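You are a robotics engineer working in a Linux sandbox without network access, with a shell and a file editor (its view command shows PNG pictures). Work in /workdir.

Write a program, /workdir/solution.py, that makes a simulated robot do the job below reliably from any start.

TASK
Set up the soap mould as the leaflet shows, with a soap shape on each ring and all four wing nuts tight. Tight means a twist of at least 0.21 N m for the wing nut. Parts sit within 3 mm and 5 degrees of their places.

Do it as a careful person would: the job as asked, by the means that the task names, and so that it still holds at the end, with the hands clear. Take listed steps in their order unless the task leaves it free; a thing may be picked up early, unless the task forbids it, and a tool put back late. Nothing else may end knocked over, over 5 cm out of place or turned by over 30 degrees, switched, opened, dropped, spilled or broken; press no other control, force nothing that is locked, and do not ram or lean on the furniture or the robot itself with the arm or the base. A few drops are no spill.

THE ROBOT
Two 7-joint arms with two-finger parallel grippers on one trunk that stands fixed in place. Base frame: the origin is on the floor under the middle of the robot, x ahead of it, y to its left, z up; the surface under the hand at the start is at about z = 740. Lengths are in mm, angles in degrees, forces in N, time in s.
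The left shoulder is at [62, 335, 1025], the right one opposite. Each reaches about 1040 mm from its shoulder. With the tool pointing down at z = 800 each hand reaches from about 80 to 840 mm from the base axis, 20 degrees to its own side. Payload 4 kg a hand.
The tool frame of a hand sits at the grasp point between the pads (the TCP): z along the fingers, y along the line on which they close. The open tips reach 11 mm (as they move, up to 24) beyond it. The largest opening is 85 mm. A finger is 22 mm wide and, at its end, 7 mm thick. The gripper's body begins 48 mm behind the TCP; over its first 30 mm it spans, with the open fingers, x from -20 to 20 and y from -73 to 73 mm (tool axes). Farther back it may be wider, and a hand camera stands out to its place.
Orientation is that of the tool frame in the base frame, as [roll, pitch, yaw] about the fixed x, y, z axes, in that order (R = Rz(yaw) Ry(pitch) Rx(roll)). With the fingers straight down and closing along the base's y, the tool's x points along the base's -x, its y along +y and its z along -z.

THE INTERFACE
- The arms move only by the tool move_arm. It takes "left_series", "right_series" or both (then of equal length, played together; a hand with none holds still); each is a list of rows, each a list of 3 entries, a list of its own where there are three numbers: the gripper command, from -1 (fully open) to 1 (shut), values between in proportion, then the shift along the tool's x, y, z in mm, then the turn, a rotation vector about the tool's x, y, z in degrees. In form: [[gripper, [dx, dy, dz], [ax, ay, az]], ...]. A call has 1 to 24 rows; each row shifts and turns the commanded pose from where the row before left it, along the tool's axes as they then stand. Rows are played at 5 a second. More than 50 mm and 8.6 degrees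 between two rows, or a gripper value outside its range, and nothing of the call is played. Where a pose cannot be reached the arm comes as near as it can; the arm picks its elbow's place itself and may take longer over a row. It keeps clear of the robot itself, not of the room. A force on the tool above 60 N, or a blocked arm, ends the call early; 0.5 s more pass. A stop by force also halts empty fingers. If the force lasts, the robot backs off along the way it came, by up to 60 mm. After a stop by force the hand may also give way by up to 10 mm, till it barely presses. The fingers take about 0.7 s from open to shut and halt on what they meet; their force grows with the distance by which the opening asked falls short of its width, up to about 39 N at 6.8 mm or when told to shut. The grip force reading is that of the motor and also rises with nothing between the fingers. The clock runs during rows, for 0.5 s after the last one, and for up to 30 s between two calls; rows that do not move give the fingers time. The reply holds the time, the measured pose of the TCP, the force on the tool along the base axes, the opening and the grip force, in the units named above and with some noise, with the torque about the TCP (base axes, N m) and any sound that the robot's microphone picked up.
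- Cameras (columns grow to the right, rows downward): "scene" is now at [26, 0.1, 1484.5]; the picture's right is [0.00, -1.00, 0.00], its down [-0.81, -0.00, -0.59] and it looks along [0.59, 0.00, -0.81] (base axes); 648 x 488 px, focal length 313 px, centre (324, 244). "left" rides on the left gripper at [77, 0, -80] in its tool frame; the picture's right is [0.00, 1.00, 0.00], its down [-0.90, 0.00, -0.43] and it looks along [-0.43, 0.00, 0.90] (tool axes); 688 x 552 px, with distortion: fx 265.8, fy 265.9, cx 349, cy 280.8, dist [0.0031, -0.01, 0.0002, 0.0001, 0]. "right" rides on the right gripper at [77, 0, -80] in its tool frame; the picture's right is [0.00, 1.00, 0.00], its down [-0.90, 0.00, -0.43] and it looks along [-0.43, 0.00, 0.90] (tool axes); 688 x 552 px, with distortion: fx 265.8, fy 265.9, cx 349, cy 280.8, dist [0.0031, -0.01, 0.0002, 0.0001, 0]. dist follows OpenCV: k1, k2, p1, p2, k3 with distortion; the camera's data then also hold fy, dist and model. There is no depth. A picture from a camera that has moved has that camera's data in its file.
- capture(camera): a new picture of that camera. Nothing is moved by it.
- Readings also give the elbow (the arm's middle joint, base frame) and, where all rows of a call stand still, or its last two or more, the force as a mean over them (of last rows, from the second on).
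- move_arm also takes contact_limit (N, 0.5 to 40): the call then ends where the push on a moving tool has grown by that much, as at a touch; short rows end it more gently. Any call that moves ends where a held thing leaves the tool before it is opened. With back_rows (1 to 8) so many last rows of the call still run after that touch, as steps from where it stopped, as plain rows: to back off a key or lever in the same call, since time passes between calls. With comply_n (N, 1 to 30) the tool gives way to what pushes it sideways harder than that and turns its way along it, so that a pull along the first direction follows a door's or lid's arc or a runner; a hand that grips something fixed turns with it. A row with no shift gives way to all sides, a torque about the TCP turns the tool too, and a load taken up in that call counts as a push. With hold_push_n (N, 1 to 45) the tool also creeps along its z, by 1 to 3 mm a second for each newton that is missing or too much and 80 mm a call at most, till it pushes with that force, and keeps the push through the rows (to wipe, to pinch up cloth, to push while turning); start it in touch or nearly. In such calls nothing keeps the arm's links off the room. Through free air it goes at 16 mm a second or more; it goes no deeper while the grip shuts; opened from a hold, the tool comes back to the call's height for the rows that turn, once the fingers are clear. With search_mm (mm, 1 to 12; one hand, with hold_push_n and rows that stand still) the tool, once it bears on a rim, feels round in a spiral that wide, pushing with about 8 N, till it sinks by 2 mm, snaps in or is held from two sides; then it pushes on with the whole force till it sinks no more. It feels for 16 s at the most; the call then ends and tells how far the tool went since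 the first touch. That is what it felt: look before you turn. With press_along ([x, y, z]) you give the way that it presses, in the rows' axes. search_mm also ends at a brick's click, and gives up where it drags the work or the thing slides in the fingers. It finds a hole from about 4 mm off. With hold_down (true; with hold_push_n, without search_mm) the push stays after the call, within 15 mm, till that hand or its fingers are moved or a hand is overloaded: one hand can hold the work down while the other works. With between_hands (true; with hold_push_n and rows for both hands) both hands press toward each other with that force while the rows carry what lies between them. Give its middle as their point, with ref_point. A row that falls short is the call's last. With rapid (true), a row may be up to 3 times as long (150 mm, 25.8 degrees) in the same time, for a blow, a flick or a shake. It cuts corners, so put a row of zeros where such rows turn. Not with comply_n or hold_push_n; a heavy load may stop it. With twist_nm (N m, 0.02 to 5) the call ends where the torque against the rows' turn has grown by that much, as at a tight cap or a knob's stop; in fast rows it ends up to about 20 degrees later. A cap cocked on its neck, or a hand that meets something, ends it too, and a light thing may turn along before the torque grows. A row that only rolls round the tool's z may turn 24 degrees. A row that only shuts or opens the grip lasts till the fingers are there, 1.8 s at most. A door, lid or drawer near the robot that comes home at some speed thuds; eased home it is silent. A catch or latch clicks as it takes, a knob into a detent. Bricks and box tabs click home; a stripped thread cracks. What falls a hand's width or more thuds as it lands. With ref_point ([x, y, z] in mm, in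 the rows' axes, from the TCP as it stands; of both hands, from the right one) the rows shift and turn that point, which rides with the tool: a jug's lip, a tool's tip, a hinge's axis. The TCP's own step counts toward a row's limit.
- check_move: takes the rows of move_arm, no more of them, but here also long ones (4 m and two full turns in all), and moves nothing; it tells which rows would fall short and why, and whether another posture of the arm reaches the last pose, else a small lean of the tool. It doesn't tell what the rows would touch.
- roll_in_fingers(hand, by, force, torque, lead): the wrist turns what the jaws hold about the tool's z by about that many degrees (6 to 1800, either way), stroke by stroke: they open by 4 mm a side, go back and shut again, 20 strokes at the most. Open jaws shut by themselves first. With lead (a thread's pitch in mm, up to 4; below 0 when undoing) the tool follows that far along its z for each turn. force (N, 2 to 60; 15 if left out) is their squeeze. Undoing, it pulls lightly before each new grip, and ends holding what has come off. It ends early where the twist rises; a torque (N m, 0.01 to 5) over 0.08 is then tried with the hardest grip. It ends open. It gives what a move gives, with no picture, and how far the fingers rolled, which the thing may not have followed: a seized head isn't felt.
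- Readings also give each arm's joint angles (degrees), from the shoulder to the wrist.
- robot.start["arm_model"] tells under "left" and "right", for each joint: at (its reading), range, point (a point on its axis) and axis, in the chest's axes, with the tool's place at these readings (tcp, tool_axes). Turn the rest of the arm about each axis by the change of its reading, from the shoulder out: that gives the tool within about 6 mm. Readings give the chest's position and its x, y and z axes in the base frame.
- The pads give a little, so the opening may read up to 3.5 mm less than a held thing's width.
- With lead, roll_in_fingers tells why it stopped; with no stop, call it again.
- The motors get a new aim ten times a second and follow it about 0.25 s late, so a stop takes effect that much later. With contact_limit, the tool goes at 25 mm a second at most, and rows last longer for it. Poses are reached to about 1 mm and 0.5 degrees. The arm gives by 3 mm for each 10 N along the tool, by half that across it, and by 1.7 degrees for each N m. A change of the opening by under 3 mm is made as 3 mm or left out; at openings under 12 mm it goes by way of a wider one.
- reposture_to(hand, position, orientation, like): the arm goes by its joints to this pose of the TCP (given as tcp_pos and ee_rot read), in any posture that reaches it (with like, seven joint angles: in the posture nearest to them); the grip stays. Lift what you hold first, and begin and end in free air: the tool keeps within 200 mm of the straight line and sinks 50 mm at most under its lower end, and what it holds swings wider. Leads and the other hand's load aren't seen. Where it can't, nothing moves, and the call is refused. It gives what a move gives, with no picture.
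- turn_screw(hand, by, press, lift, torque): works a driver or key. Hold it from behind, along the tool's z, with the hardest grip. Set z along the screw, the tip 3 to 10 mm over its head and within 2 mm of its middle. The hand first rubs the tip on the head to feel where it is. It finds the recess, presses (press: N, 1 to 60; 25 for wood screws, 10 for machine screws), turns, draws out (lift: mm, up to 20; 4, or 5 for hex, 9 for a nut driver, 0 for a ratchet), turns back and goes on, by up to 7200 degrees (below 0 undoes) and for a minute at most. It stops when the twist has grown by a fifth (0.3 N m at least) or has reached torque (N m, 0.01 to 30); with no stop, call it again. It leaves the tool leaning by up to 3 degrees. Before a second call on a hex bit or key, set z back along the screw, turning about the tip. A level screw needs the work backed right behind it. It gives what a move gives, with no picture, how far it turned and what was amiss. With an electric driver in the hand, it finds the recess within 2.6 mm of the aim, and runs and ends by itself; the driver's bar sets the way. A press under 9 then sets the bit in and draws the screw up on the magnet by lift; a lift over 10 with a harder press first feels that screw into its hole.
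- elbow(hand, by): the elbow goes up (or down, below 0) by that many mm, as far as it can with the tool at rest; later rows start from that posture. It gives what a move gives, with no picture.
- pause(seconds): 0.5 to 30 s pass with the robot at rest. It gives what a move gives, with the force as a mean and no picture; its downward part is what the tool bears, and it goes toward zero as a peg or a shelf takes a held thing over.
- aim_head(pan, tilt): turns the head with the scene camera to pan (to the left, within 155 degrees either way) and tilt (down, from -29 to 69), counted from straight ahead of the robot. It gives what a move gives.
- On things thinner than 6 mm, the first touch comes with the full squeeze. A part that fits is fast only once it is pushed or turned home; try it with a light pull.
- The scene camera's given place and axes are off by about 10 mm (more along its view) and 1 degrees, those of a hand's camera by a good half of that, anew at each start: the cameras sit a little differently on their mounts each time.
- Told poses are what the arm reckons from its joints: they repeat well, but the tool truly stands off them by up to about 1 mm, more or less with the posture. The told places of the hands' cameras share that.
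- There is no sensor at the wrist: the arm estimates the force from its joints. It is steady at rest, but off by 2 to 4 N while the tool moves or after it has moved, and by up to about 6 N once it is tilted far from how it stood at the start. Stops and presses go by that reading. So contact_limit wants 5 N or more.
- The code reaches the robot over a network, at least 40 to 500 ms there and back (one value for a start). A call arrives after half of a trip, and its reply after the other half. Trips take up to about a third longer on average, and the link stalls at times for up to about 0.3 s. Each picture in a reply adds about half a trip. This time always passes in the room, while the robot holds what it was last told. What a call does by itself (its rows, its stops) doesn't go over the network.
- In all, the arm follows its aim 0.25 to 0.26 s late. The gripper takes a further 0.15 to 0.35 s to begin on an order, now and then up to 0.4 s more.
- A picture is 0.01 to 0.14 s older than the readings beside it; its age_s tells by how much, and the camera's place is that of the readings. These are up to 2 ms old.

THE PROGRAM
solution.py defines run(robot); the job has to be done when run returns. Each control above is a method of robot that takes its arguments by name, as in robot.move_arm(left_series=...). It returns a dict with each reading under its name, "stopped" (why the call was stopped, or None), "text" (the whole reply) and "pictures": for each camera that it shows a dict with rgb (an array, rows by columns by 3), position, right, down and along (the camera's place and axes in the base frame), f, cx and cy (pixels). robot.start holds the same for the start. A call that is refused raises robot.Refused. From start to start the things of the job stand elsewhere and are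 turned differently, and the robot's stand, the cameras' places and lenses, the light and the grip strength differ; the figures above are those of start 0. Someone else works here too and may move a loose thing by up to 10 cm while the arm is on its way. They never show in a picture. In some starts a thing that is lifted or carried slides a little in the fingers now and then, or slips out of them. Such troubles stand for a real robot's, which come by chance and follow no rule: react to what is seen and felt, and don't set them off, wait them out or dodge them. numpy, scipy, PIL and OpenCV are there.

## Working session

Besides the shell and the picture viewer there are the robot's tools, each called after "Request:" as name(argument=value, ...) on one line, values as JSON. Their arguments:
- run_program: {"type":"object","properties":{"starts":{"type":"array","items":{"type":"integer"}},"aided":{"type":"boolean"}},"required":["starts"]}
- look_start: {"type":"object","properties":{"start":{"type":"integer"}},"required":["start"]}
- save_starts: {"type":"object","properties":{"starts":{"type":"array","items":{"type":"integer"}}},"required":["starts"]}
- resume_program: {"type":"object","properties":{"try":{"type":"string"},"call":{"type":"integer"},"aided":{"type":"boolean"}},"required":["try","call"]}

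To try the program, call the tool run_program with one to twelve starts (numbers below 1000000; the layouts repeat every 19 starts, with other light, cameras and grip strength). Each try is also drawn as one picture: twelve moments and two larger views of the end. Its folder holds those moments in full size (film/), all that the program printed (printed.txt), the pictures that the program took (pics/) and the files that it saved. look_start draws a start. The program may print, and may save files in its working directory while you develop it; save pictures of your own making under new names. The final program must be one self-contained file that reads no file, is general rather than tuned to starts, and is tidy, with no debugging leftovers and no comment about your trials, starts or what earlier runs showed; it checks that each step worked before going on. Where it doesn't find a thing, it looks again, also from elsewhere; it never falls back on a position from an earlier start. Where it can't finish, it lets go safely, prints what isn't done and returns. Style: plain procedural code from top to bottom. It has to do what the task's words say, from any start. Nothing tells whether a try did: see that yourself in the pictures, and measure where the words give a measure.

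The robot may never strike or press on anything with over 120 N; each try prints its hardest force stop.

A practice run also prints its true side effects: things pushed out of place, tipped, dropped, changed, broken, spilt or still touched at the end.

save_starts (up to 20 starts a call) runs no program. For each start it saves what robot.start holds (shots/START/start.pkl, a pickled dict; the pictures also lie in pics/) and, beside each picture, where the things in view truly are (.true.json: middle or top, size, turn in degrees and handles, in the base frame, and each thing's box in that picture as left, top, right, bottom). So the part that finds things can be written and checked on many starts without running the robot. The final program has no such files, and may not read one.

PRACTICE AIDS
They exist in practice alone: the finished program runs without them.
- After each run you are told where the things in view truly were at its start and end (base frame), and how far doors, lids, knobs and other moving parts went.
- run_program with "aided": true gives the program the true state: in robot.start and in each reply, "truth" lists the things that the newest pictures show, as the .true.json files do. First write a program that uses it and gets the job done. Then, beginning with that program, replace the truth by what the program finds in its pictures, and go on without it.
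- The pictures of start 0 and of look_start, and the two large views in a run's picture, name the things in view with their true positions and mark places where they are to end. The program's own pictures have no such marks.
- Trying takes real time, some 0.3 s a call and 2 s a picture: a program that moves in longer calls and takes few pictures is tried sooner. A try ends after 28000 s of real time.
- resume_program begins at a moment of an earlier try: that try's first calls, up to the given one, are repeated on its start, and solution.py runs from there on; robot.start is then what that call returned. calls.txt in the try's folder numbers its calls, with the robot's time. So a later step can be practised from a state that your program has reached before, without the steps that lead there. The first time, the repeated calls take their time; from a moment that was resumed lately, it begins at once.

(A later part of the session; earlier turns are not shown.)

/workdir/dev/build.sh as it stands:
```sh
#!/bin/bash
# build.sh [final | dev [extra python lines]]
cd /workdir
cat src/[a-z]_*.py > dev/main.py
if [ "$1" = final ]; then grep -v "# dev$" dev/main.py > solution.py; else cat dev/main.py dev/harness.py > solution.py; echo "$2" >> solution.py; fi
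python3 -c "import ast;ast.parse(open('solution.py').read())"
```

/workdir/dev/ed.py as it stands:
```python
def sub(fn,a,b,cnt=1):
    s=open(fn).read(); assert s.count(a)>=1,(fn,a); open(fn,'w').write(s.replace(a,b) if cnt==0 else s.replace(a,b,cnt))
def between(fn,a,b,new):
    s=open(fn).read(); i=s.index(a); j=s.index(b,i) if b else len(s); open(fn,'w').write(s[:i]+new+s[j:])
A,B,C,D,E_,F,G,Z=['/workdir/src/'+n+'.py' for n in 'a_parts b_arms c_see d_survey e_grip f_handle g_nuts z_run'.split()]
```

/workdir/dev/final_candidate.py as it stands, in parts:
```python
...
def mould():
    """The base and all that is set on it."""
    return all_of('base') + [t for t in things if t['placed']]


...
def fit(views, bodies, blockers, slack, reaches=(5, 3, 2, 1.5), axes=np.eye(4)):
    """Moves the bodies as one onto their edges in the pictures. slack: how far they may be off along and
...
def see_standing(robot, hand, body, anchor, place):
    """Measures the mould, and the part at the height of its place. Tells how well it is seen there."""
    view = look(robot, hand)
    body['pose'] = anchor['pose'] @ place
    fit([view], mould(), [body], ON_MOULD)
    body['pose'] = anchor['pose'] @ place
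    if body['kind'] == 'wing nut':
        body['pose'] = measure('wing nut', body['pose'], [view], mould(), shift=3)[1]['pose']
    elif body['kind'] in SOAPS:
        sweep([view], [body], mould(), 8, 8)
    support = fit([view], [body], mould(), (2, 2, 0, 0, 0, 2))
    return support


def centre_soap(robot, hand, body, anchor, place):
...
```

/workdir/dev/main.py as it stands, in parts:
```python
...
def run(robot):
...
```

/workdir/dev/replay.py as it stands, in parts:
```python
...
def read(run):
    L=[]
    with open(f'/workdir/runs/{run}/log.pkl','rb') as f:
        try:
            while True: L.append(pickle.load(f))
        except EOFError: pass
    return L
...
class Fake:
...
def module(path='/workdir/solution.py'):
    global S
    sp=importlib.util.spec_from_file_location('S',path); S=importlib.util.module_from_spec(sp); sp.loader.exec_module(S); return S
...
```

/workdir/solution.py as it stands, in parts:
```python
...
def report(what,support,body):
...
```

View /workdir/dev/m1.png

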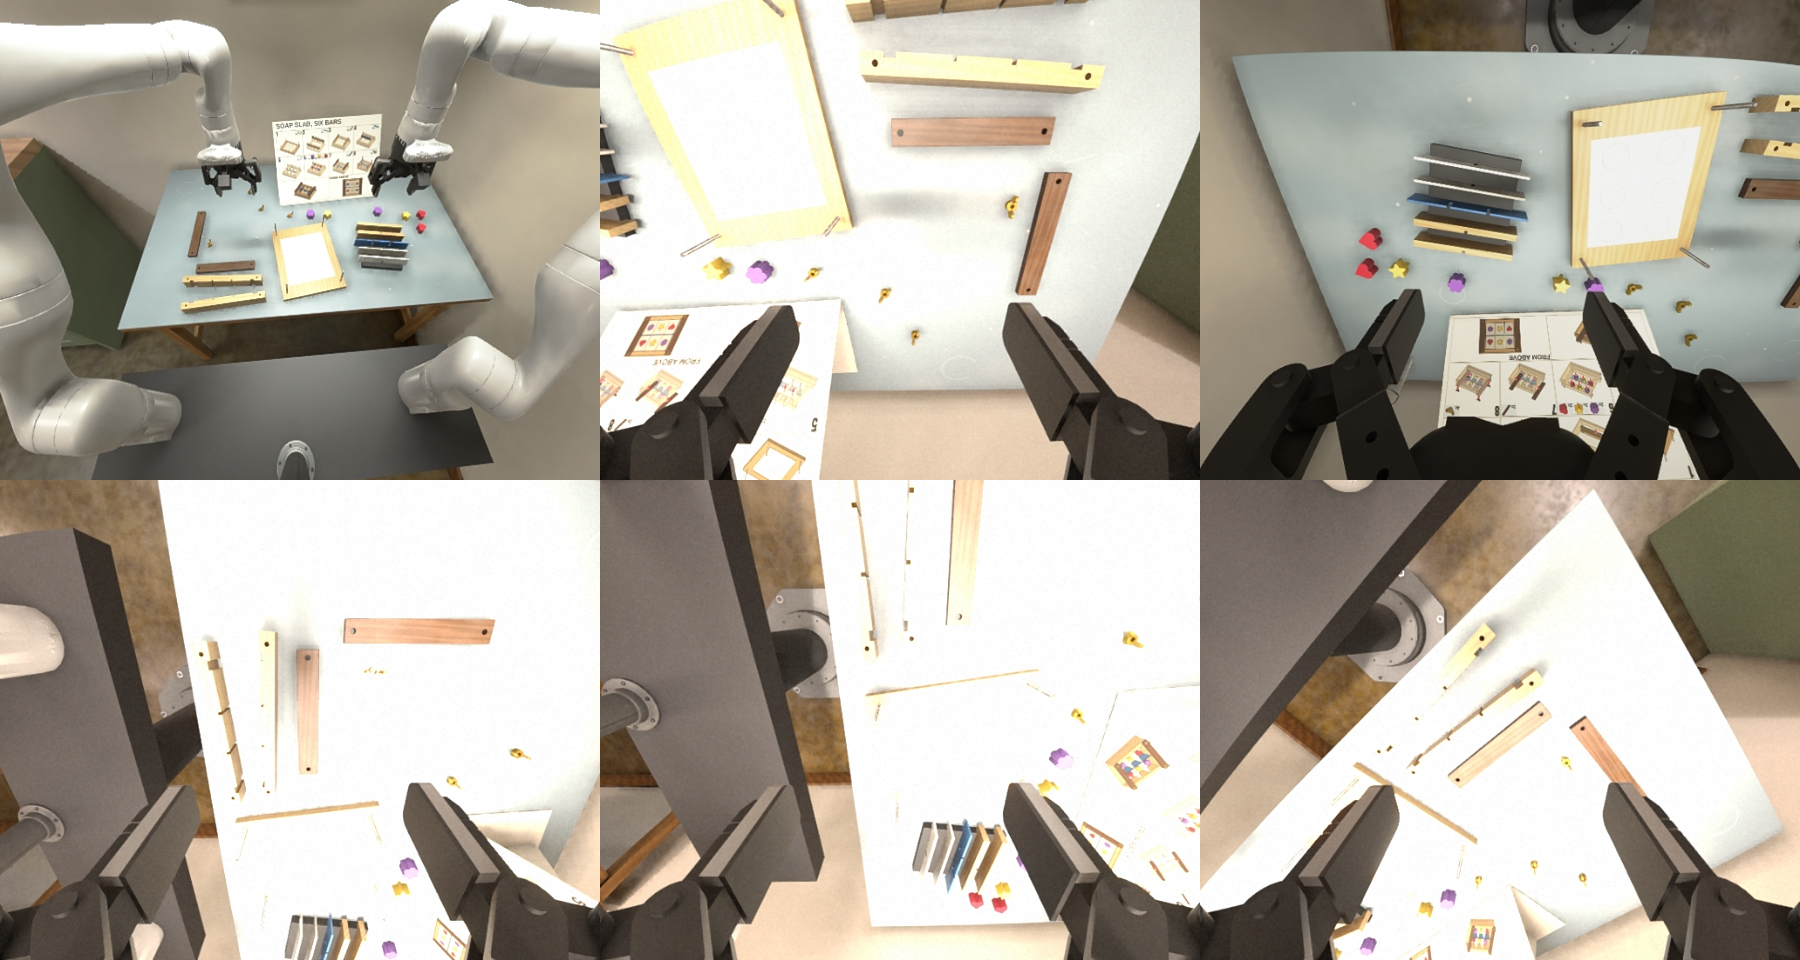

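```bash
cd /workdir && python3 - <<'E'
exec(open('/workdir/dev/ed.py').read())
sub(F,"""    support = fit([view], [body], mould(), (2, 2, 0, 0, 0, 2))
    report('standing', support, body)  # dev
    return support
""","""    return fit([view], [body], mould(), (2, 2, 0, 0, 0, 2))
""")
E
dev/build.sh final; python3 -m pyflakes solution.py 2>&1 | head; python3 -m pycodestyle --max-line-length=120 solution.py 2>&1 | head; awk 'length>120{print FILENAME": "FNR}' solution.py; grep -n -i -E "# dev|debug|truth|pickle|open\(|start [0-9]|trial[^s]" solution.py; grep -n "print(" solution.py; diff dev/final_candidate.py solution.py; python3 - <<'E'
import ast,re,collections
src=open('/workdir/solution.py').read(); t=ast.parse(src)
names=collections.Counter(n.id for n in ast.walk(t) if isinstance(n,ast.Name) and isinstance(n.ctx,ast.Load))
for n in t.body:
    if isinstance(n,ast.FunctionDef) and not names[n.name]: print('unused fn',n.name)
    if isinstance(n,ast.Assign):
        for x in ast.walk(n.targets[0]):
            if isinstance(x,ast.Name) and not names[x.id]: print('unused',x.id)
    if isinstance(n,ast.FunctionDef):
        st={x.id for x in ast.walk(n) if isinstance(x,ast.Name) and isinstance(x.ctx,ast.Store)}; ld={x.id for x in ast.walk(n) if isinstance(x,ast.Name) and isinstance(x.ctx,ast.Load)}
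        if st-ld-{'_'}: print(n.name,'unused local',st-ld-{'_'})
        a={x.arg for x in n.args.args}-ld
        if a: print(n.name,'unused arg',a)
E
wc -l solution.py
```

```text
python3.13: No module named pyflakes
python3.13: No module named pycodestyle
1092:    for trial in trials:
1093:        sweep(views, [trial], [], 25, 4)
1094:    leaflet.update(max(trials, key=lambda trial: fit(views, [trial], [], ON_TABLE, (12, 8, 5, 3, 2))))
1331:def footprint(hand, joints, tool):
1343:    gap = np.linalg.norm(footprint(hand, joints, tool)[:, None] - other_arm, axis=2).min() - 230
1559:    other_arm, options = footprint(OTHER[hand], busy['joints'], busy['tool']), []
1874:            print('Trying again: %s.' % trouble)
1968:            print('Trying again: %s.' % trouble)
2038:        print('Giving up: %s.' % trouble)
2045:    print('Not done: %s.' % ', '.join(undone) if undone else 'Done: the mould is set up and its nuts are tight.')
392c392,393
<     return joints, np.minimum(joints - limits[:, 0], limits[:, 1] - joints).min() - error
---
>     margin = np.minimum(joints - limits[:, 0], limits[:, 1] - joints).min()
>     return joints, margin if error < 0.5 else min(margin, 0) - error
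875c876,877
<         slid = [body['pose'] @ frame((along, 0, 0)) for along in range(-21, 22, 3)]
---
>         given = (inverse(body['pose']) @ pose)[0, 3]
>         slid = [body['pose'] @ frame((given + along, 0, 0)) for along in range(-45, 46, 3)]
1200a1203,1204
>     for rack in all_of('rack'):
>         find_missing(views, rack['pose'][:2, 3], (80, 80))
1242c1246
<         scene = sample(likeness(view, PARTS[kind]['colour']) * view['clear'], pixels).astype(np.float32)
---
>         scene = sample(likeness(view, PARTS[kind]['colour'], 0.6) * view['clear'], pixels).astype(np.float32)
1573c1577
<     """A picture from the watching hand, its pose set right by the mould in it; none if that does not show."""
---
>     """A picture from the watching hand, its pose set right by the mould in it; none unless mould and part show."""
1578c1582
<     return [view] if support > 0.45 else []
---
>     return [view] if support > 0.45 and trace(view, [held], others(held), 1) else []
1588,1589c1592,1594
<     for shift, turn, slack in trials:
<         seen = thing(body['kind'], tool @ body['held'])
---
>     rolls = (0, 8, -8, 14, -14) if body['kind'] == 'wing nut' else (0,)     # a round hub can roll between the pads
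>     for (shift, turn, slack), roll in product(trials, rolls):
>         seen = thing(body['kind'], tool @ body['held'] @ frame(yaw=roll))
1594c1599,1600
<         results.append((support - 0.06 * (shift > 0) - 0.005 * apart(seen['pose'], tool @ body['held']), seen))
---
>         doubt = 0.06 * (shift > 0) + 0.08 * (roll != 0) + 0.005 * apart(seen['pose'], tool @ body['held'])
>         results.append((support - doubt, seen))
1766,1767c1772
<     support = fit([view], [body], mould(), (2, 2, 0, 0, 0, 2))
<     return support
---
>     return fit([view], [body], mould(), (2, 2, 0, 0, 0, 2))
unused fn run
2045 solution.py
```

```bash
cd /workdir && cat > dev/t33.py <<'E'
import sys,time; sys.path.insert(0,'/workdir/dev')
from replay import *
S=module(); f=Fake(sys.argv[1]); t0=time.time(); blind=[0,0]; sv=S.side_view
def side(*a):
    r=sv(*a); blind[bool(r)]+=1; return r
S.side_view=side
try: S.run(f)
except BaseException as e: print('EXC',repr(e))
print(sys.argv[1],'calls',f.n,'of',len(f.L)-1,'side views dropped/kept',blind,'%.0fs'%(time.time()-t0))
E
(OMP_NUM_THREADS=1 timeout 550 python3 dev/t33.py 032_start205 > /tmp/a.txt 2>&1 & OMP_NUM_THREADS=1 timeout 550 python3 dev/t33.py 032_start214 > /tmp/b.txt 2>&1; wait; cat /tmp/a.txt /tmp/b.txt)
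```

```text
Done: the mould is set up and its nuts are tight.
032_start205 calls 1033 of 1033 side views dropped/kept [0, 27] 99s
Trying again: the heart is not where it was.
EXC AssertionError((610, 'elbow', 'move_arm'))
032_start214 calls 610 of 1104 side views dropped/kept [0, 21] 54s
```

```bash
cd /workdir && cp -r src dev/src_033 && cp solution.py dev/final_033.py && tail -15 solution.py
```

```text
def run(robot):
    try:
        wake(robot)
        assemble(robot)
    except (Trouble, robot.Refused) as trouble:
        print('Giving up: %s.' % trouble)
    with suppress(Trouble, robot.Refused):
        free_hands(robot)
    for hand in HANDS:
        with suppress(Trouble, robot.Refused):
            park(robot, hand)
    undone = left_undone()
    print('Not done: %s.' % ', '.join(undone) if undone else 'Done: the mould is set up and its nuts are tight.')
```

Request:
run_program(starts=[217,218,219,220,221,222,223,224,225,226,227,228])

```text
start 217: the program ran to its end; ended at 2007 s after 1008 calls; force stops 0; side effects: none; picture: runs/033_start217/film.png
truly, at the start (base frame, mm): mould base middle [400.0, 8.0, 781.0], turned -176.0 degrees; long divider middle [342.0, -246.0, 768.0], turned -89.0 degrees; long wall middle [304.0, 311.0, 760.0], turned 89.0 degrees; end wall middle [455.0, -438.0, 760.0], turned 170.0 degrees; cross divider middle [278.0, -246.0, 768.0], turned -89.0 degrees; clamp bar middle [415.0, 279.0, 746.0], turned -94.0 degrees; long wall middle [348.0, 313.0, 760.0], turned 93.0 degrees; end wall middle [414.0, -245.0, 768.0], turned -89.0 degrees; cross divider middle [310.0, -246.0, 768.0], turned -89.0 degrees; clamp bar middle [475.0, 248.0, 746.0], turned -92.0 degrees; soap heart middle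 [584.0, -60.0, 752.0], turned -163.0 degrees; soap star middle [538.0, -303.0, 752.0], turned -101.0 degrees; soap flower middle [519.0, -194.0, 752.0], turned 123.0 degrees; soap flower middle [597.0, -402.0, 752.0], turned -90.0 degrees; soap star middle [614.0, -176.0, 752.0], turned 175.0 degrees; soap heart middle [603.0, -119.0, 752.0], turned 89.0 degrees
truly, at the end (base frame, mm): mould base middle [400.0, 7.0, 781.0], turned -177.0 degrees; long divider middle [400.0, 7.0, 778.0], turned -177.0 degrees; long wall middle [395.0, 97.0, 778.0], turned -177.0 degrees; end wall middle [497.0, 13.0, 778.0], turned 93.0 degrees; cross divider middle [370.0, 5.0, 778.0], turned 93.0 degrees; clamp bar middle [289.0, 0.0, 804.0], turned -87.0 degrees; long wall middle [405.0, -83.0, 778.0], turned 3.0 degrees; end wall middle [304.0, 1.0, 778.0], turned -87.0 degrees; cross divider middle [432.0, 9.0, 778.0], turned -87.0 degrees; clamp bar middle [512.0, 14.0, 804.0], turned -87.0 degrees; soap heart middle [340.0, -37.0, 770.0], turned 3.0 degrees; soap star middle [398.0, 50.0, 770.0], turned 40.0 degrees; soap flower middle [337.0, 45.0, 770.0], turned 123.0 degrees; soap flower middle [465.0, -30.0, 770.0], turned 3.0 degrees; soap star middle [404.0, -33.0, 770.0], turned -69.0 degrees; soap heart middle [460.0, 52.0, 770.0], turned -176.0 degrees
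Done: the mould is set up and its nuts are tight.

start 218: the program ran to its end; ended at 2262 s after 1039 calls; force stops 0; side effects: none; picture: runs/033_start218/film.png
truly, at the start (base frame, mm): mould base middle [467.0, -75.0, 781.0], turned 8.0 degrees; long divider middle [489.0, -348.0, 768.0], turned -99.0 degrees; long wall middle [327.0, 196.0, 760.0], turned -86.0 degrees; end wall middle [523.0, -354.0, 768.0], turned -99.0 degrees; cross divider middle [426.0, -338.0, 768.0], turned -99.0 degrees; clamp bar middle [457.0, 210.0, 746.0], turned -90.0 degrees; long wall middle [398.0, 207.0, 760.0], turned 87.0 degrees; end wall middle [560.0, -360.0, 768.0], turned -99.0 degrees; cross divider middle [458.0, -343.0, 768.0], turned -99.0 degrees; clamp bar middle [609.0, 333.0, 746.0], turned -1.0 degrees; soap heart middle [557.0, -536.0, 752.0], turned 2.0 degrees; soap star middle [652.0, -177.0, 752.0], turned -62.0 degrees; soap flower middle [657.0, -110.0, 752.0], turned -123.0 degrees; soap flower middle [651.0, -385.0, 752.0], turned -128.0 degrees; soap star middle [621.0, -494.0, 752.0], turned -124.0 degrees; soap heart middle [622.0, -561.0, 752.0], turned 18.0 degrees
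truly, at the end (base frame, mm): mould base middle [466.0, -76.0, 781.0], turned 8.0 degrees; long divider middle [466.0, -75.0, 778.0], turned -173.0 degrees; long wall middle [478.0, -165.0, 778.0], turned 7.0 degrees; end wall middle [563.0, -63.0, 778.0], turned 97.0 degrees; cross divider middle [497.0, -71.0, 778.0], turned -83.0 degrees; clamp bar middle [355.0, -89.0, 804.0], turned -82.0 degrees; long wall middle [455.0, 14.0, 778.0], turned -172.0 degrees; end wall middle [370.0, -87.0, 778.0], turned -83.0 degrees; cross divider middle [435.0, -78.0, 778.0], turned -83.0 degrees; clamp bar middle [577.0, -60.0, 804.0], turned 98.0 degrees; soap heart middle [410.0, -124.0, 770.0], turned 6.0 degrees; soap star middle [473.0, -115.0, 770.0], turned -65.0 degrees; soap flower middle [533.0, -107.0, 770.0], turned -52.0 degrees; soap flower middle [399.0, -42.0, 770.0], turned 8.0 degrees; soap star middle [461.0, -35.0, 770.0], turned -173.0 degrees; soap heart middle [523.0, -26.0, 770.0], turned -173.0 degrees
Trying again: no wing nut is to be seen.
Done: the mould is set up and its nuts are tight.

start 219: the program ran to its end; ended at 2351 s after 1067 calls; force stops 0; side effects: none; picture: runs/033_start219/film.png
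truly, at the start (base frame, mm): mould base middle [525.0, -34.0, 781.0], turned -91.0 degrees; long divider middle [397.0, -286.0, 768.0], turned -86.0 degrees; long wall middle [334.0, 303.0, 760.0], turned -91.0 degrees; end wall middle [430.0, -283.0, 768.0], turned -86.0 degrees; cross divider middle [333.0, -291.0, 768.0], turned -86.0 degrees; clamp bar middle [455.0, 293.0, 746.0], turned 97.0 degrees; long wall middle [390.0, 275.0, 760.0], turned 88.0 degrees; end wall middle [468.0, -280.0, 768.0], turned -86.0 degrees; cross divider middle [365.0, -288.0, 768.0], turned -86.0 degrees; clamp bar middle [524.0, 254.0, 746.0], turned -86.0 degrees; soap heart middle [612.0, -424.0, 752.0], turned 121.0 degrees; soap star middle [357.0, -462.0, 752.0], turned 162.0 degrees; soap flower middle [739.0, -410.0, 752.0], turned 97.0 degrees; soap flower middle [531.0, -261.0, 752.0], turned -154.0 degrees; soap star middle [461.0, -419.0, 752.0], turned 50.0 degrees; soap heart middle [543.0, -367.0, 752.0], turned -87.0 degrees
truly, at the end (base frame, mm): mould base middle [525.0, -34.0, 781.0], turned -91.0 degrees; long divider middle [525.0, -34.0, 778.0], turned -91.0 degrees; long wall middle [434.0, -32.0, 778.0], turned -91.0 degrees; end wall middle [523.0, -131.0, 778.0], turned -1.0 degrees; cross divider middle [525.0, -64.0, 778.0], turned -1.0 degrees; clamp bar middle [527.0, 79.0, 804.0], turned 179.0 degrees; long wall middle [615.0, -35.0, 778.0], turned 89.0 degrees; end wall middle [527.0, 63.0, 778.0], turned 179.0 degrees; cross divider middle [526.0, -3.0, 778.0], turned -1.0 degrees; clamp bar middle [523.0, -146.0, 804.0], turned -1.0 degrees; soap heart middle [485.0, 31.0, 770.0], turned -91.0 degrees; soap star middle [567.0, -32.0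, 770.0], turned 17.0 degrees; soap flower middle [568.0, 28.0, 770.0], turned -91.0 degrees; soap flower middle [483.0, -94.0, 770.0], turned -32.0 degrees; soap star middle [485.0, -32.0, 770.0], turned -91.0 degrees; soap heart middle [565.0, -97.0, 770.0], turned 89.0 degrees
Done: the mould is set up and its nuts are tight.

start 220: the program ran to its end; ended at 2752 s after 1159 calls; force stops 0; side effects: none; picture: runs/033_start220/film.png
truly, at the start (base frame, mm): mould base middle [495.0, -80.0, 781.0], turned -90.0 degrees; long divider middle [384.0, -343.0, 768.0], turned -89.0 degrees; long wall middle [315.0, -64.0, 760.0], turned -96.0 degrees; end wall middle [418.0, -342.0, 768.0], turned -89.0 degrees; cross divider middle [320.0, -344.0, 768.0], turned -89.0 degrees; clamp bar middle [470.0, 212.0, 746.0], turned -79.0 degrees; long wall middle [356.0, 214.0, 760.0], turned 99.0 degrees; end wall middle [536.0, -524.0, 760.0], turned 98.0 degrees; cross divider middle [352.0, -343.0, 768.0], turned -89.0 degrees; clamp bar middle [556.0, 179.0, 746.0], turned -94.0 degrees; soap heart middle [548.0, -259.0, 752.0], turned 11.0 degrees; soap star middle [540.0, -373.0, 752.0], turned -147.0 degrees; soap flower middle [737.0, -380.0, 752.0], turned 17.0 degrees; soap flower middle [630.0, -486.0, 752.0], turned -111.0 degrees; soap star middle [674.0, -397.0, 752.0], turned 138.0 degrees; soap heart middle [655.0, -228.0, 752.0], turned 16.0 degrees
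truly, at the end (base frame, mm): mould base middle [495.0, -80.0, 781.0], turned -90.0 degrees; long divider middle [496.0, -81.0, 778.0], turned -90.0 degrees; long wall middle [586.0, -81.0, 778.0], turned 90.0 degrees; end wall middle [496.0, -178.0, 778.0], turned -1.0 degrees; cross divider middle [496.0, -111.0, 778.0], turned -1.0 degrees; clamp bar middle [495.0, -192.0, 804.0], turned 180.0 degrees; long wall middle [406.0, -80.0, 778.0], turned -90.0 degrees; end wall middle [496.0, 17.0, 778.0], turned 180.0 degrees; cross divider middle [496.0, -49.0, 778.0], turned -1.0 degrees; clamp bar middle [496.0, 32.0, 804.0], turned 0.0 degrees; soap heart middle [537.0, -143.0, 770.0], turned 90.0 degrees; soap star middle [457.0, -81.0, 770.0], turned -90.0 degrees; soap flower middle [454.0, -142.0, 770.0], turned -150.0 degrees; soap flower middle [537.0, -19.0, 770.0], turned -31.0 degrees; soap star middle [539.0, -82.0, 770.0], turned -126.0 degrees; soap heart middle [456.0, -18.0, 770.0], turned -90.0 degrees
Trying again: the hand was stopped in row 4 (right hand): the held thing left the tool; the commanded pose is now the measured one.
Trying again: the hand was stopped in row 5 (right hand): the held thing left the tool; the commanded pose is now the measured one.
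Done: the mould is set up and its nuts are tight.

start 221: the program ran to its end; ended at 2134 s after 1062 calls; force stops 0; side effects: none; picture: runs/033_start221/film.png
truly, at the start (base frame, mm): mould base middle [514.0, -20.0, 781.0], turned -96.0 degrees; long divider middle [440.0, -323.0, 768.0], turned -92.0 degrees; long wall middle [345.0, 337.0, 760.0], turned -93.0 degrees; end wall middle [588.0, -497.0, 760.0], turned -169.0 degrees; cross divider middle [376.0, -320.0, 768.0], turned -92.0 degrees; clamp bar middle [449.0, 321.0, 746.0], turned 89.0 degrees; long wall middle [395.0, 275.0, 760.0], turned 90.0 degrees; end wall middle [512.0, -326.0, 768.0], turned -92.0 degrees; cross divider middle [408.0, -321.0, 768.0], turned -92.0 degrees; clamp bar middle [504.0, 251.0, 746.0], turned -89.0 degrees; soap heart middle [570.0, -217.0, 752.0], turned -83.0 degrees; soap star middle [494.0, -204.0, 752.0], turned 169.0 degrees; soap flower middle [639.0, -238.0, 752.0], turned -129.0 degrees; soap flower middle [673.0, -405.0, 752.0], turned -11.0 degrees; soap star middle [336.0, -180.0, 752.0], turned -49.0 degrees; soap heart middle [332.0, -55.0, 752.0], turned 8.0 degrees
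truly, at the end (base frame, mm): mould base middle [514.0, -19.0, 781.0], turned -96.0 degrees; long divider middle [514.0, -19.0, 778.0], turned -96.0 degrees; long wall middle [424.0, -10.0, 778.0], turned -96.0 degrees; end wall middle [524.0, 77.0, 778.0], turned 174.0 degrees; cross divider middle [511.0, -50.0, 778.0], turned -6.0 degrees; clamp bar middle [526.0, 92.0, 804.0], turned 174.0 degrees; long wall middle [604.0, -29.0, 778.0], turned 84.0 degrees; end wall middle [503.0, -116.0, 778.0], turned -6.0 degrees; cross divider middle [518.0, 11.0, 778.0], turned -6.0 degrees; clamp bar middle [502.0, -131.0, 804.0], turned -6.0 degrees; soap heart middle [548.0, -86.0, 770.0], turned 83.0 degrees; soap star middle [472.0, -14.0, 770.0], turned 48.0 degrees; soap flower middle [467.0, -77.0, 770.0], turned 143.0 degrees; soap flower middle [562.0, 38.0, 770.0], turned -36.0 degrees; soap star middle [554.0, -23.0, 770.0], turned 84.0 degrees; soap heart middle [481.0, 48.0, 770.0], turned -96.0 degrees
Trying again: the heart is not where it was.
Done: the mould is set up and its nuts are tight.

start 222: the program ran to its end; ended at 2428 s after 1086 calls; force stops 0; side effects: none; picture: runs/033_start222/film.png
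truly, at the start (base frame, mm): mould base middle [494.0, -76.0, 781.0], turned -170.0 degrees; long divider middle [438.0, -351.0, 768.0], turned -95.0 degrees; long wall middle [362.0, 365.0, 760.0], turned 85.0 degrees; end wall middle [472.0, -354.0, 768.0], turned -95.0 degrees; cross divider middle [374.0, -346.0, 768.0], turned -95.0 degrees; clamp bar middle [512.0, 259.0, 746.0], turned -84.0 degrees; long wall middle [452.0, 289.0, 760.0], turned 89.0 degrees; end wall middle [651.0, -322.0, 760.0], turned 89.0 degrees; cross divider middle [406.0, -348.0, 768.0], turned -95.0 degrees; clamp bar middle [575.0, 219.0, 746.0], turned -93.0 degrees; soap heart middle [745.0, -350.0, 752.0], turned -171.0 degrees; soap star middle [608.0, -476.0, 752.0], turned 101.0 degrees; soap flower middle [607.0, -268.0, 752.0], turned 30.0 degrees; soap flower middle [581.0, -368.0, 752.0], turned -19.0 degrees; soap star middle [733.0, -408.0, 752.0], turned 39.0 degrees; soap heart middle [717.0, -254.0, 752.0], turned -89.0 degrees
truly, at the end (base frame, mm): mould base middle [494.0, -76.0, 781.0], turned -170.0 degrees; long divider middle [494.0, -76.0, 778.0], turned -170.0 degrees; long wall middle [479.0, 13.0, 778.0], turned -170.0 degrees; end wall middle [399.0, -92.0, 778.0], turned -80.0 degrees; cross divider middle [463.0, -81.0, 778.0], turned -80.0 degrees; clamp bar middle [605.0, -57.0, 804.0], turned -80.0 degrees; long wall middle [510.0, -165.0, 778.0], turned 10.0 degrees; end wall middle [590.0, -60.0, 778.0], turned 100.0 degrees; cross divider middle [525.0, -70.0, 778.0], turned -80.0 degrees; clamp bar middle [384.0, -95.0, 804.0], turned -80.0 degrees; soap heart middle [548.0, -25.0, 770.0], turned -171.0 degrees; soap star middle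 [486.0, -35.0, 770.0], turned 45.0 degrees; soap flower middle [562.0, -106.0, 770.0], turned 10.0 degrees; soap flower middle [426.0, -46.0, 770.0], turned 10.0 degrees; soap star middle [501.0, -115.0, 770.0], turned 11.0 degrees; soap heart middle [440.0, -127.0, 770.0], turned 9.0 degrees
Trying again: the hand was stopped in row 4 (left hand): the held thing left the tool; the commanded pose is now the measured one.
Trying again: the star is not where it was.
Done: the mould is set up and its nuts are tight.

start 223: the program ran to its end; ended at 1965 s after 1028 calls; force stops 0; side effects: none; picture: runs/033_start223/film.png
truly, at the start (base frame, mm): mould base middle [411.0, 106.0, 781.0], turned -86.0 degrees; long divider middle [293.0, -171.0, 768.0], turned -82.0 degrees; long wall middle [214.0, 435.0, 760.0], turned -91.0 degrees; end wall middle [327.0, -167.0, 768.0], turned -82.0 degrees; cross divider middle [230.0, -180.0, 768.0], turned -82.0 degrees; clamp bar middle [360.0, 371.0, 746.0], turned 85.0 degrees; long wall middle [378.0, 596.0, 760.0], turned -23.0 degrees; end wall middle [364.0, -161.0, 768.0], turned -82.0 degrees; cross divider middle [261.0, -176.0, 768.0], turned -82.0 degrees; clamp bar middle [484.0, 369.0, 746.0], turned 89.0 degrees; soap heart middle [544.0, -215.0, 752.0], turned 22.0 degrees; soap star middle [463.0, -295.0, 752.0], turned 25.0 degrees; soap flower middle [633.0, -122.0, 752.0], turned 67.0 degrees; soap flower middle [583.0, 77.0, 752.0], turned -120.0 degrees; soap star middle [541.0, -104.0, 752.0], turned -69.0 degrees; soap heart middle [245.0, 17.0, 752.0], turned 138.0 degrees
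truly, at the end (base frame, mm): mould base middle [412.0, 106.0, 781.0], turned -87.0 degrees; long divider middle [412.0, 107.0, 778.0], turned -87.0 degrees; long wall middle [322.0, 101.0, 778.0], turned -87.0 degrees; end wall middle [417.0, 9.0, 778.0], turned 3.0 degrees; cross divider middle [414.0, 76.0, 778.0], turned 3.0 degrees; clamp bar middle [418.0, -5.0, 804.0], turned -177.0 degrees; long wall middle [502.0, 112.0, 778.0], turned 93.0 degrees; end wall middle [406.0, 203.0, 778.0], turned -177.0 degrees; cross divider middle [410.0, 137.0, 778.0], turned 3.0 degrees; clamp bar middle [406.0, 218.0, 804.0], turned -177.0 degrees; soap heart middle [368.0, 166.0, 770.0], turned -86.0 degrees; soap star middle [372.0, 104.0, 770.0], turned -86.0 degrees; soap flower middle [375.0, 43.0, 770.0], turned 33.0 degrees; soap flower middle [449.0, 171.0, 770.0], turned 94.0 degrees; soap star middle [454.0, 110.0, 770.0], turned 21.0 degrees; soap heart middle [457.0, 46.0, 770.0], turned 93.0 degrees
Done: the mould is set up and its nuts are tight.

start 224: the program ran to its end; ended at 2099 s after 1066 calls; force stops 0; side effects: none; picture: runs/033_start224/film.png
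truly, at the start (base frame, mm): mould base middle [445.0, 78.0, 781.0], turned -89.0 degrees; long divider middle [350.0, -185.0, 768.0], turned -90.0 degrees; long wall middle [295.0, 372.0, 760.0], turned -90.0 degrees; end wall middle [384.0, -185.0, 768.0], turned -90.0 degrees; cross divider middle [286.0, -184.0, 768.0], turned -90.0 degrees; clamp bar middle [420.0, 358.0, 746.0], turned -92.0 degrees; long wall middle [362.0, 360.0, 760.0], turned 91.0 degrees; end wall middle [551.0, -149.0, 760.0], turned -168.0 degrees; cross divider middle [318.0, -184.0, 768.0], turned -90.0 degrees; clamp bar middle [491.0, 407.0, 746.0], turned -92.0 degrees; soap heart middle [524.0, -293.0, 752.0], turned -76.0 degrees; soap star middle [494.0, -364.0, 752.0], turned -7.0 degrees; soap flower middle [275.0, 31.0, 752.0], turned -9.0 degrees; soap flower middle [641.0, -260.0, 752.0], turned 76.0 degrees; soap star middle [552.0, -228.0, 752.0], turned 128.0 degrees; soap heart middle [600.0, 137.0, 752.0], turned -136.0 degrees
truly, at the end (base frame, mm): mould base middle [444.0, 79.0, 781.0], turned -89.0 degrees; long divider middle [445.0, 78.0, 778.0], turned -89.0 degrees; long wall middle [355.0, 77.0, 778.0], turned -89.0 degrees; end wall middle [446.0, -18.0, 778.0], turned 1.0 degrees; cross divider middle [445.0, 48.0, 778.0], turned -179.0 degrees; clamp bar middle [446.0, -34.0, 804.0], turned 1.0 degrees; long wall middle [534.0, 79.0, 778.0], turned 91.0 degrees; end wall middle [443.0, 176.0, 778.0], turned -179.0 degrees; cross divider middle [445.0, 110.0, 778.0], turned 1.0 degrees; clamp bar middle [443.0, 190.0, 804.0], turned 1.0 degrees; soap heart middle [486.0, 18.0, 770.0], turned 91.0 degrees; soap star middle [404.0, 78.0, 770.0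], turned -161.0 degrees; soap flower middle [484.0, 140.0, 770.0], turned 91.0 degrees; soap flower middle [404.0, 15.0, 770.0], turned 91.0 degrees; soap star middle [487.0, 81.0, 770.0], turned -54.0 degrees; soap heart middle [403.0, 140.0, 770.0], turned -87.0 degrees
Trying again: the star is not where it was.
Done: the mould is set up and its nuts are tight.

start 225: the program ran to its end; ended at 2295 s after 1041 calls; force stops 0; side effects: none; picture: runs/033_start225/film.png
truly, at the start (base frame, mm): mould base middle [507.0, 101.0, 781.0], turned -16.0 degrees; long divider middle [435.0, -206.0, 768.0], turned -93.0 degrees; long wall middle [397.0, 416.0, 760.0], turned -87.0 degrees; end wall middle [469.0, -208.0, 768.0], turned -93.0 degrees; cross divider middle [371.0, -203.0, 768.0], turned -93.0 degrees; clamp bar middle [502.0, 459.0, 746.0], turned -81.0 degrees; long wall middle [445.0, 425.0, 760.0], turned 90.0 degrees; end wall middle [507.0, -209.0, 768.0], turned -93.0 degrees; cross divider middle [403.0, -205.0, 768.0], turned -93.0 degrees; clamp bar middle [572.0, 405.0, 746.0], turned -88.0 degrees; soap heart middle [645.0, -277.0, 752.0], turned -8.0 degrees; soap star middle [775.0, -110.0, 752.0], turned -40.0 degrees; soap flower middle [631.0, -377.0, 752.0], turned -36.0 degrees; soap flower middle [644.0, -206.0, 752.0], turned -165.0 degrees; soap star middle [702.0, -183.0, 752.0], turned -158.0 degrees; soap heart middle [571.0, -109.0, 752.0], turned 66.0 degrees
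truly, at the end (base frame, mm): mould base middle [507.0, 102.0, 781.0], turned -17.0 degrees; long divider middle [507.0, 102.0, 778.0], turned -16.0 degrees; long wall middle [481.0, 15.0, 778.0], turned -17.0 degrees; end wall middle [414.0, 129.0, 778.0], turned -107.0 degrees; cross divider middle [537.0, 94.0, 778.0], turned 73.0 degrees; clamp bar middle [400.0, 134.0, 804.0], turned 73.0 degrees; long wall middle [533.0, 188.0, 778.0], turned 163.0 degrees; end wall middle [600.0, 74.0, 778.0], turned 73.0 degrees; cross divider middle [477.0, 110.0, 778.0], turned 73.0 degrees; clamp bar middle [614.0, 69.0, 804.0], turned 73.0 degrees; soap heart middle [436.0, 81.0, 770.0], turned -17.0 degrees; soap star middle [521.0, 142.0, 770.0], turned -52.0 degrees; soap flower middle [460.0, 159.0, 770.0], turned 102.0 degrees; soap flower middle [555.0, 45.0, 770.0], turned 163.0 degrees; soap star middle [495.0, 63.0, 770.0], turned 127.0 degrees; soap heart middle [578.0, 123.0, 770.0], turned 163.0 degrees
Done: the mould is set up and its nuts are tight.

start 226: the program ran to its end; ended at 2162 s after 1129 calls; force stops 0; side effects: none; picture: runs/033_start226/film.png
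truly, at the start (base frame, mm): mould base middle [476.0, -56.0, 781.0], turned -94.0 degrees; long divider middle [419.0, -360.0, 768.0], turned -88.0 degrees; long wall middle [325.0, 232.0, 760.0], turned -91.0 degrees; end wall middle [324.0, -91.0, 760.0], turned -87.0 degrees; cross divider middle [355.0, -363.0, 768.0], turned -88.0 degrees; clamp bar middle [475.0, 212.0, 746.0], turned -92.0 degrees; long wall middle [380.0, 253.0, 760.0], turned 84.0 degrees; end wall middle [491.0, -358.0, 768.0], turned -88.0 degrees; cross divider middle [387.0, -361.0, 768.0], turned -88.0 degrees; clamp bar middle [713.0, 249.0, 746.0], turned -9.0 degrees; soap heart middle [757.0, -435.0, 752.0], turned 144.0 degrees; soap star middle [487.0, -543.0, 752.0], turned 75.0 degrees; soap flower middle [595.0, -361.0, 752.0], turned -109.0 degrees; soap flower middle [576.0, -252.0, 752.0], turned 39.0 degrees; soap star middle [581.0, -461.0, 752.0], turned 73.0 degrees; soap heart middle [662.0, -388.0, 752.0], turned 91.0 degrees
truly, at the end (base frame, mm): mould base middle [475.0, -55.0, 781.0], turned -94.0 degrees; long divider middle [475.0, -56.0, 778.0], turned -95.0 degrees; long wall middle [385.0, -49.0, 778.0], turned -94.0 degrees; end wall middle [467.0, -153.0, 778.0], turned -4.0 degrees; cross divider middle [473.0, -87.0, 778.0], turned -4.0 degrees; clamp bar middle [483.0, 56.0, 804.0], turned -4.0 degrees; long wall middle [565.0, -63.0, 778.0], turned 86.0 degrees; end wall middle [483.0, 41.0, 778.0], turned 176.0 degrees; cross divider middle [478.0, -25.0, 778.0], turned -4.0 degrees; clamp bar middle [466.0, -167.0, 804.0], turned -5.0 degrees; soap heart middle [439.0, 8.0, 770.0], turned -93.0 degrees; soap star middle [516.0, -61.0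, 770.0], turned 158.0 degrees; soap flower middle [429.0, -114.0, 770.0], turned 25.0 degrees; soap flower middle [520.0, 2.0, 770.0], turned 25.0 degrees; soap star middle [435.0, -51.0, 770.0], turned -22.0 degrees; soap heart middle [510.0, -121.0, 770.0], turned 85.0 degrees
Trying again: the hand was stopped in row 4 (right hand): the held thing left the tool; the commanded pose is now the measured one.
Done: the mould is set up and its nuts are tight.

start 227: the program ran to its end; ended at 2341 s after 1064 calls; force stops 0; side effects: none; picture: runs/033_start227/film.png
truly, at the start (base frame, mm): mould base middle [595.0, -30.0, 781.0], turned -90.0 degrees; long divider middle [484.0, -365.0, 768.0], turned -88.0 degrees; long wall middle [432.0, 169.0, 760.0], turned -84.0 degrees; end wall middle [738.0, -348.0, 760.0], turned 96.0 degrees; cross divider middle [420.0, -368.0, 768.0], turned -88.0 degrees; clamp bar middle [645.0, 222.0, 746.0], turned -80.0 degrees; long wall middle [507.0, 356.0, 760.0], turned -88.0 degrees; end wall middle [449.0, -140.0, 760.0], turned -93.0 degrees; cross divider middle [452.0, -366.0, 768.0], turned -88.0 degrees; clamp bar middle [759.0, 468.0, 746.0], turned 25.0 degrees; soap heart middle [758.0, -81.0, 752.0], turned -121.0 degrees; soap star middle [560.0, -221.0, 752.0], turned -88.0 degrees; soap flower middle [764.0, -12.0, 752.0], turned -134.0 degrees; soap flower middle [625.0, -295.0, 752.0], turned 70.0 degrees; soap star middle [508.0, -503.0, 752.0], turned 111.0 degrees; soap heart middle [643.0, -369.0, 752.0], turned 10.0 degrees
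truly, at the end (base frame, mm): mould base middle [596.0, -29.0, 781.0], turned -91.0 degrees; long divider middle [597.0, -29.0, 778.0], turned -90.0 degrees; long wall middle [687.0, -29.0, 778.0], turned 89.0 degrees; end wall middle [597.0, 68.0, 778.0], turned 179.0 degrees; cross divider middle [597.0, -59.0, 778.0], turned -1.0 degrees; clamp bar middle [598.0, 83.0, 804.0], turned 0.0 degrees; long wall middle [506.0, -28.0, 778.0], turned -90.0 degrees; end wall middle [596.0, -126.0, 778.0], turned -1.0 degrees; cross divider middle [597.0, 3.0, 778.0], turned -1.0 degrees; clamp bar middle [596.0, -141.0, 804.0], turned -1.0 degrees; soap heart middle [637.0, -91.0, 770.0], turned 89.0 degrees; soap star middle [640.0, -28.0, 770.0], turned -54.0 degrees; soap flower middle [639.0, 32.0, 770.0], turned -31.0 degrees; soap flower middle [555.0, -91.0, 770.0], turned 29.0 degrees; soap star middle [556.0, -26.0, 770.0], turned -19.0 degrees; soap heart middle [558.0, 34.0, 770.0], turned -90.0 degrees
Done: the mould is set up and its nuts are tight.

start 228: the program ran to its end; ended at 939 s after 469 calls; force stops 0; side effects: none; picture: runs/033_start228/film.png
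truly, at the start (base frame, mm): mould base middle [543.0, -50.0, 781.0], turned -90.0 degrees; long divider middle [444.0, -313.0, 768.0], turned -85.0 degrees; long wall middle [390.0, 49.0, 760.0], turned -85.0 degrees; end wall middle [478.0, -310.0, 768.0], turned -85.0 degrees; cross divider middle [380.0, -318.0, 768.0], turned -85.0 degrees; clamp bar middle [507.0, 260.0, 746.0], turned -90.0 degrees; long wall middle [452.0, 263.0, 760.0], turned 87.0 degrees; end wall middle [516.0, -307.0, 768.0], turned -85.0 degrees; cross divider middle [412.0, -316.0, 768.0], turned -85.0 degrees; clamp bar middle [609.0, 235.0, 746.0], turned 90.0 degrees; soap heart middle [486.0, -482.0, 752.0], turned -69.0 degrees; soap star middle [799.0, -412.0, 752.0], turned 163.0 degrees; soap flower middle [792.0, -272.0, 752.0], turned 72.0 degrees; soap flower middle [586.0, -252.0, 752.0], turned 10.0 degrees; soap star middle [644.0, -432.0, 752.0], turned -32.0 degrees; soap heart middle [698.0, -145.0, 752.0], turned 91.0 degrees
truly, at the end (base frame, mm): mould base middle [543.0, -50.0, 781.0], turned -90.0 degrees; long divider middle [544.0, -50.0, 778.0], turned -90.0 degrees; long wall middle [453.0, -50.0, 778.0], turned -90.0 degrees; end wall middle [543.0, -147.0, 778.0], turned 0.0 degrees; cross divider middle [544.0, -18.0, 778.0], turned 0.0 degrees; clamp bar middle [507.0, 260.0, 746.0], turned -90.0 degrees; long wall middle [633.0, -50.0, 778.0], turned 90.0 degrees; end wall middle [544.0, 47.0, 778.0], turned 180.0 degrees; cross divider middle [413.0, -316.0, 768.0], turned -85.0 degrees; clamp bar middle [609.0, 235.0, 746.0], turned 90.0 degrees; soap heart middle [486.0, -482.0, 752.0], turned -69.0 degrees; soap star middle [799.0, -412.0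, 752.0], turned 163.0 degrees; soap flower middle [792.0, -272.0, 752.0], turned 72.0 degrees; soap flower middle [586.0, -252.0, 752.0], turned 10.0 degrees; soap star middle [644.0, -432.0, 752.0], turned -32.0 degrees; soap heart middle [698.0, -145.0, 752.0], turned 91.0 degrees
Trying again: the cross divider is not square in the fingers.
Trying again: the cross divider is out of reach.
Trying again: the cross divider is out of reach.
Trying again: the cross divider is out of reach.
Trying again: the cross divider is out of reach.
Trying again: the cross divider is out of reach.
Trying again: the cross divider is out of reach.
Trying again: the cross divider is out of reach.
Giving up: the cross divider cannot be set.
Not done: 2 x clamp bar to set, 1 x cross divider to set, 2 x heart to set, 2 x flower to set, 2 x star to set, 4 x wing nut to set, 4 x wing nut to tighten.
```

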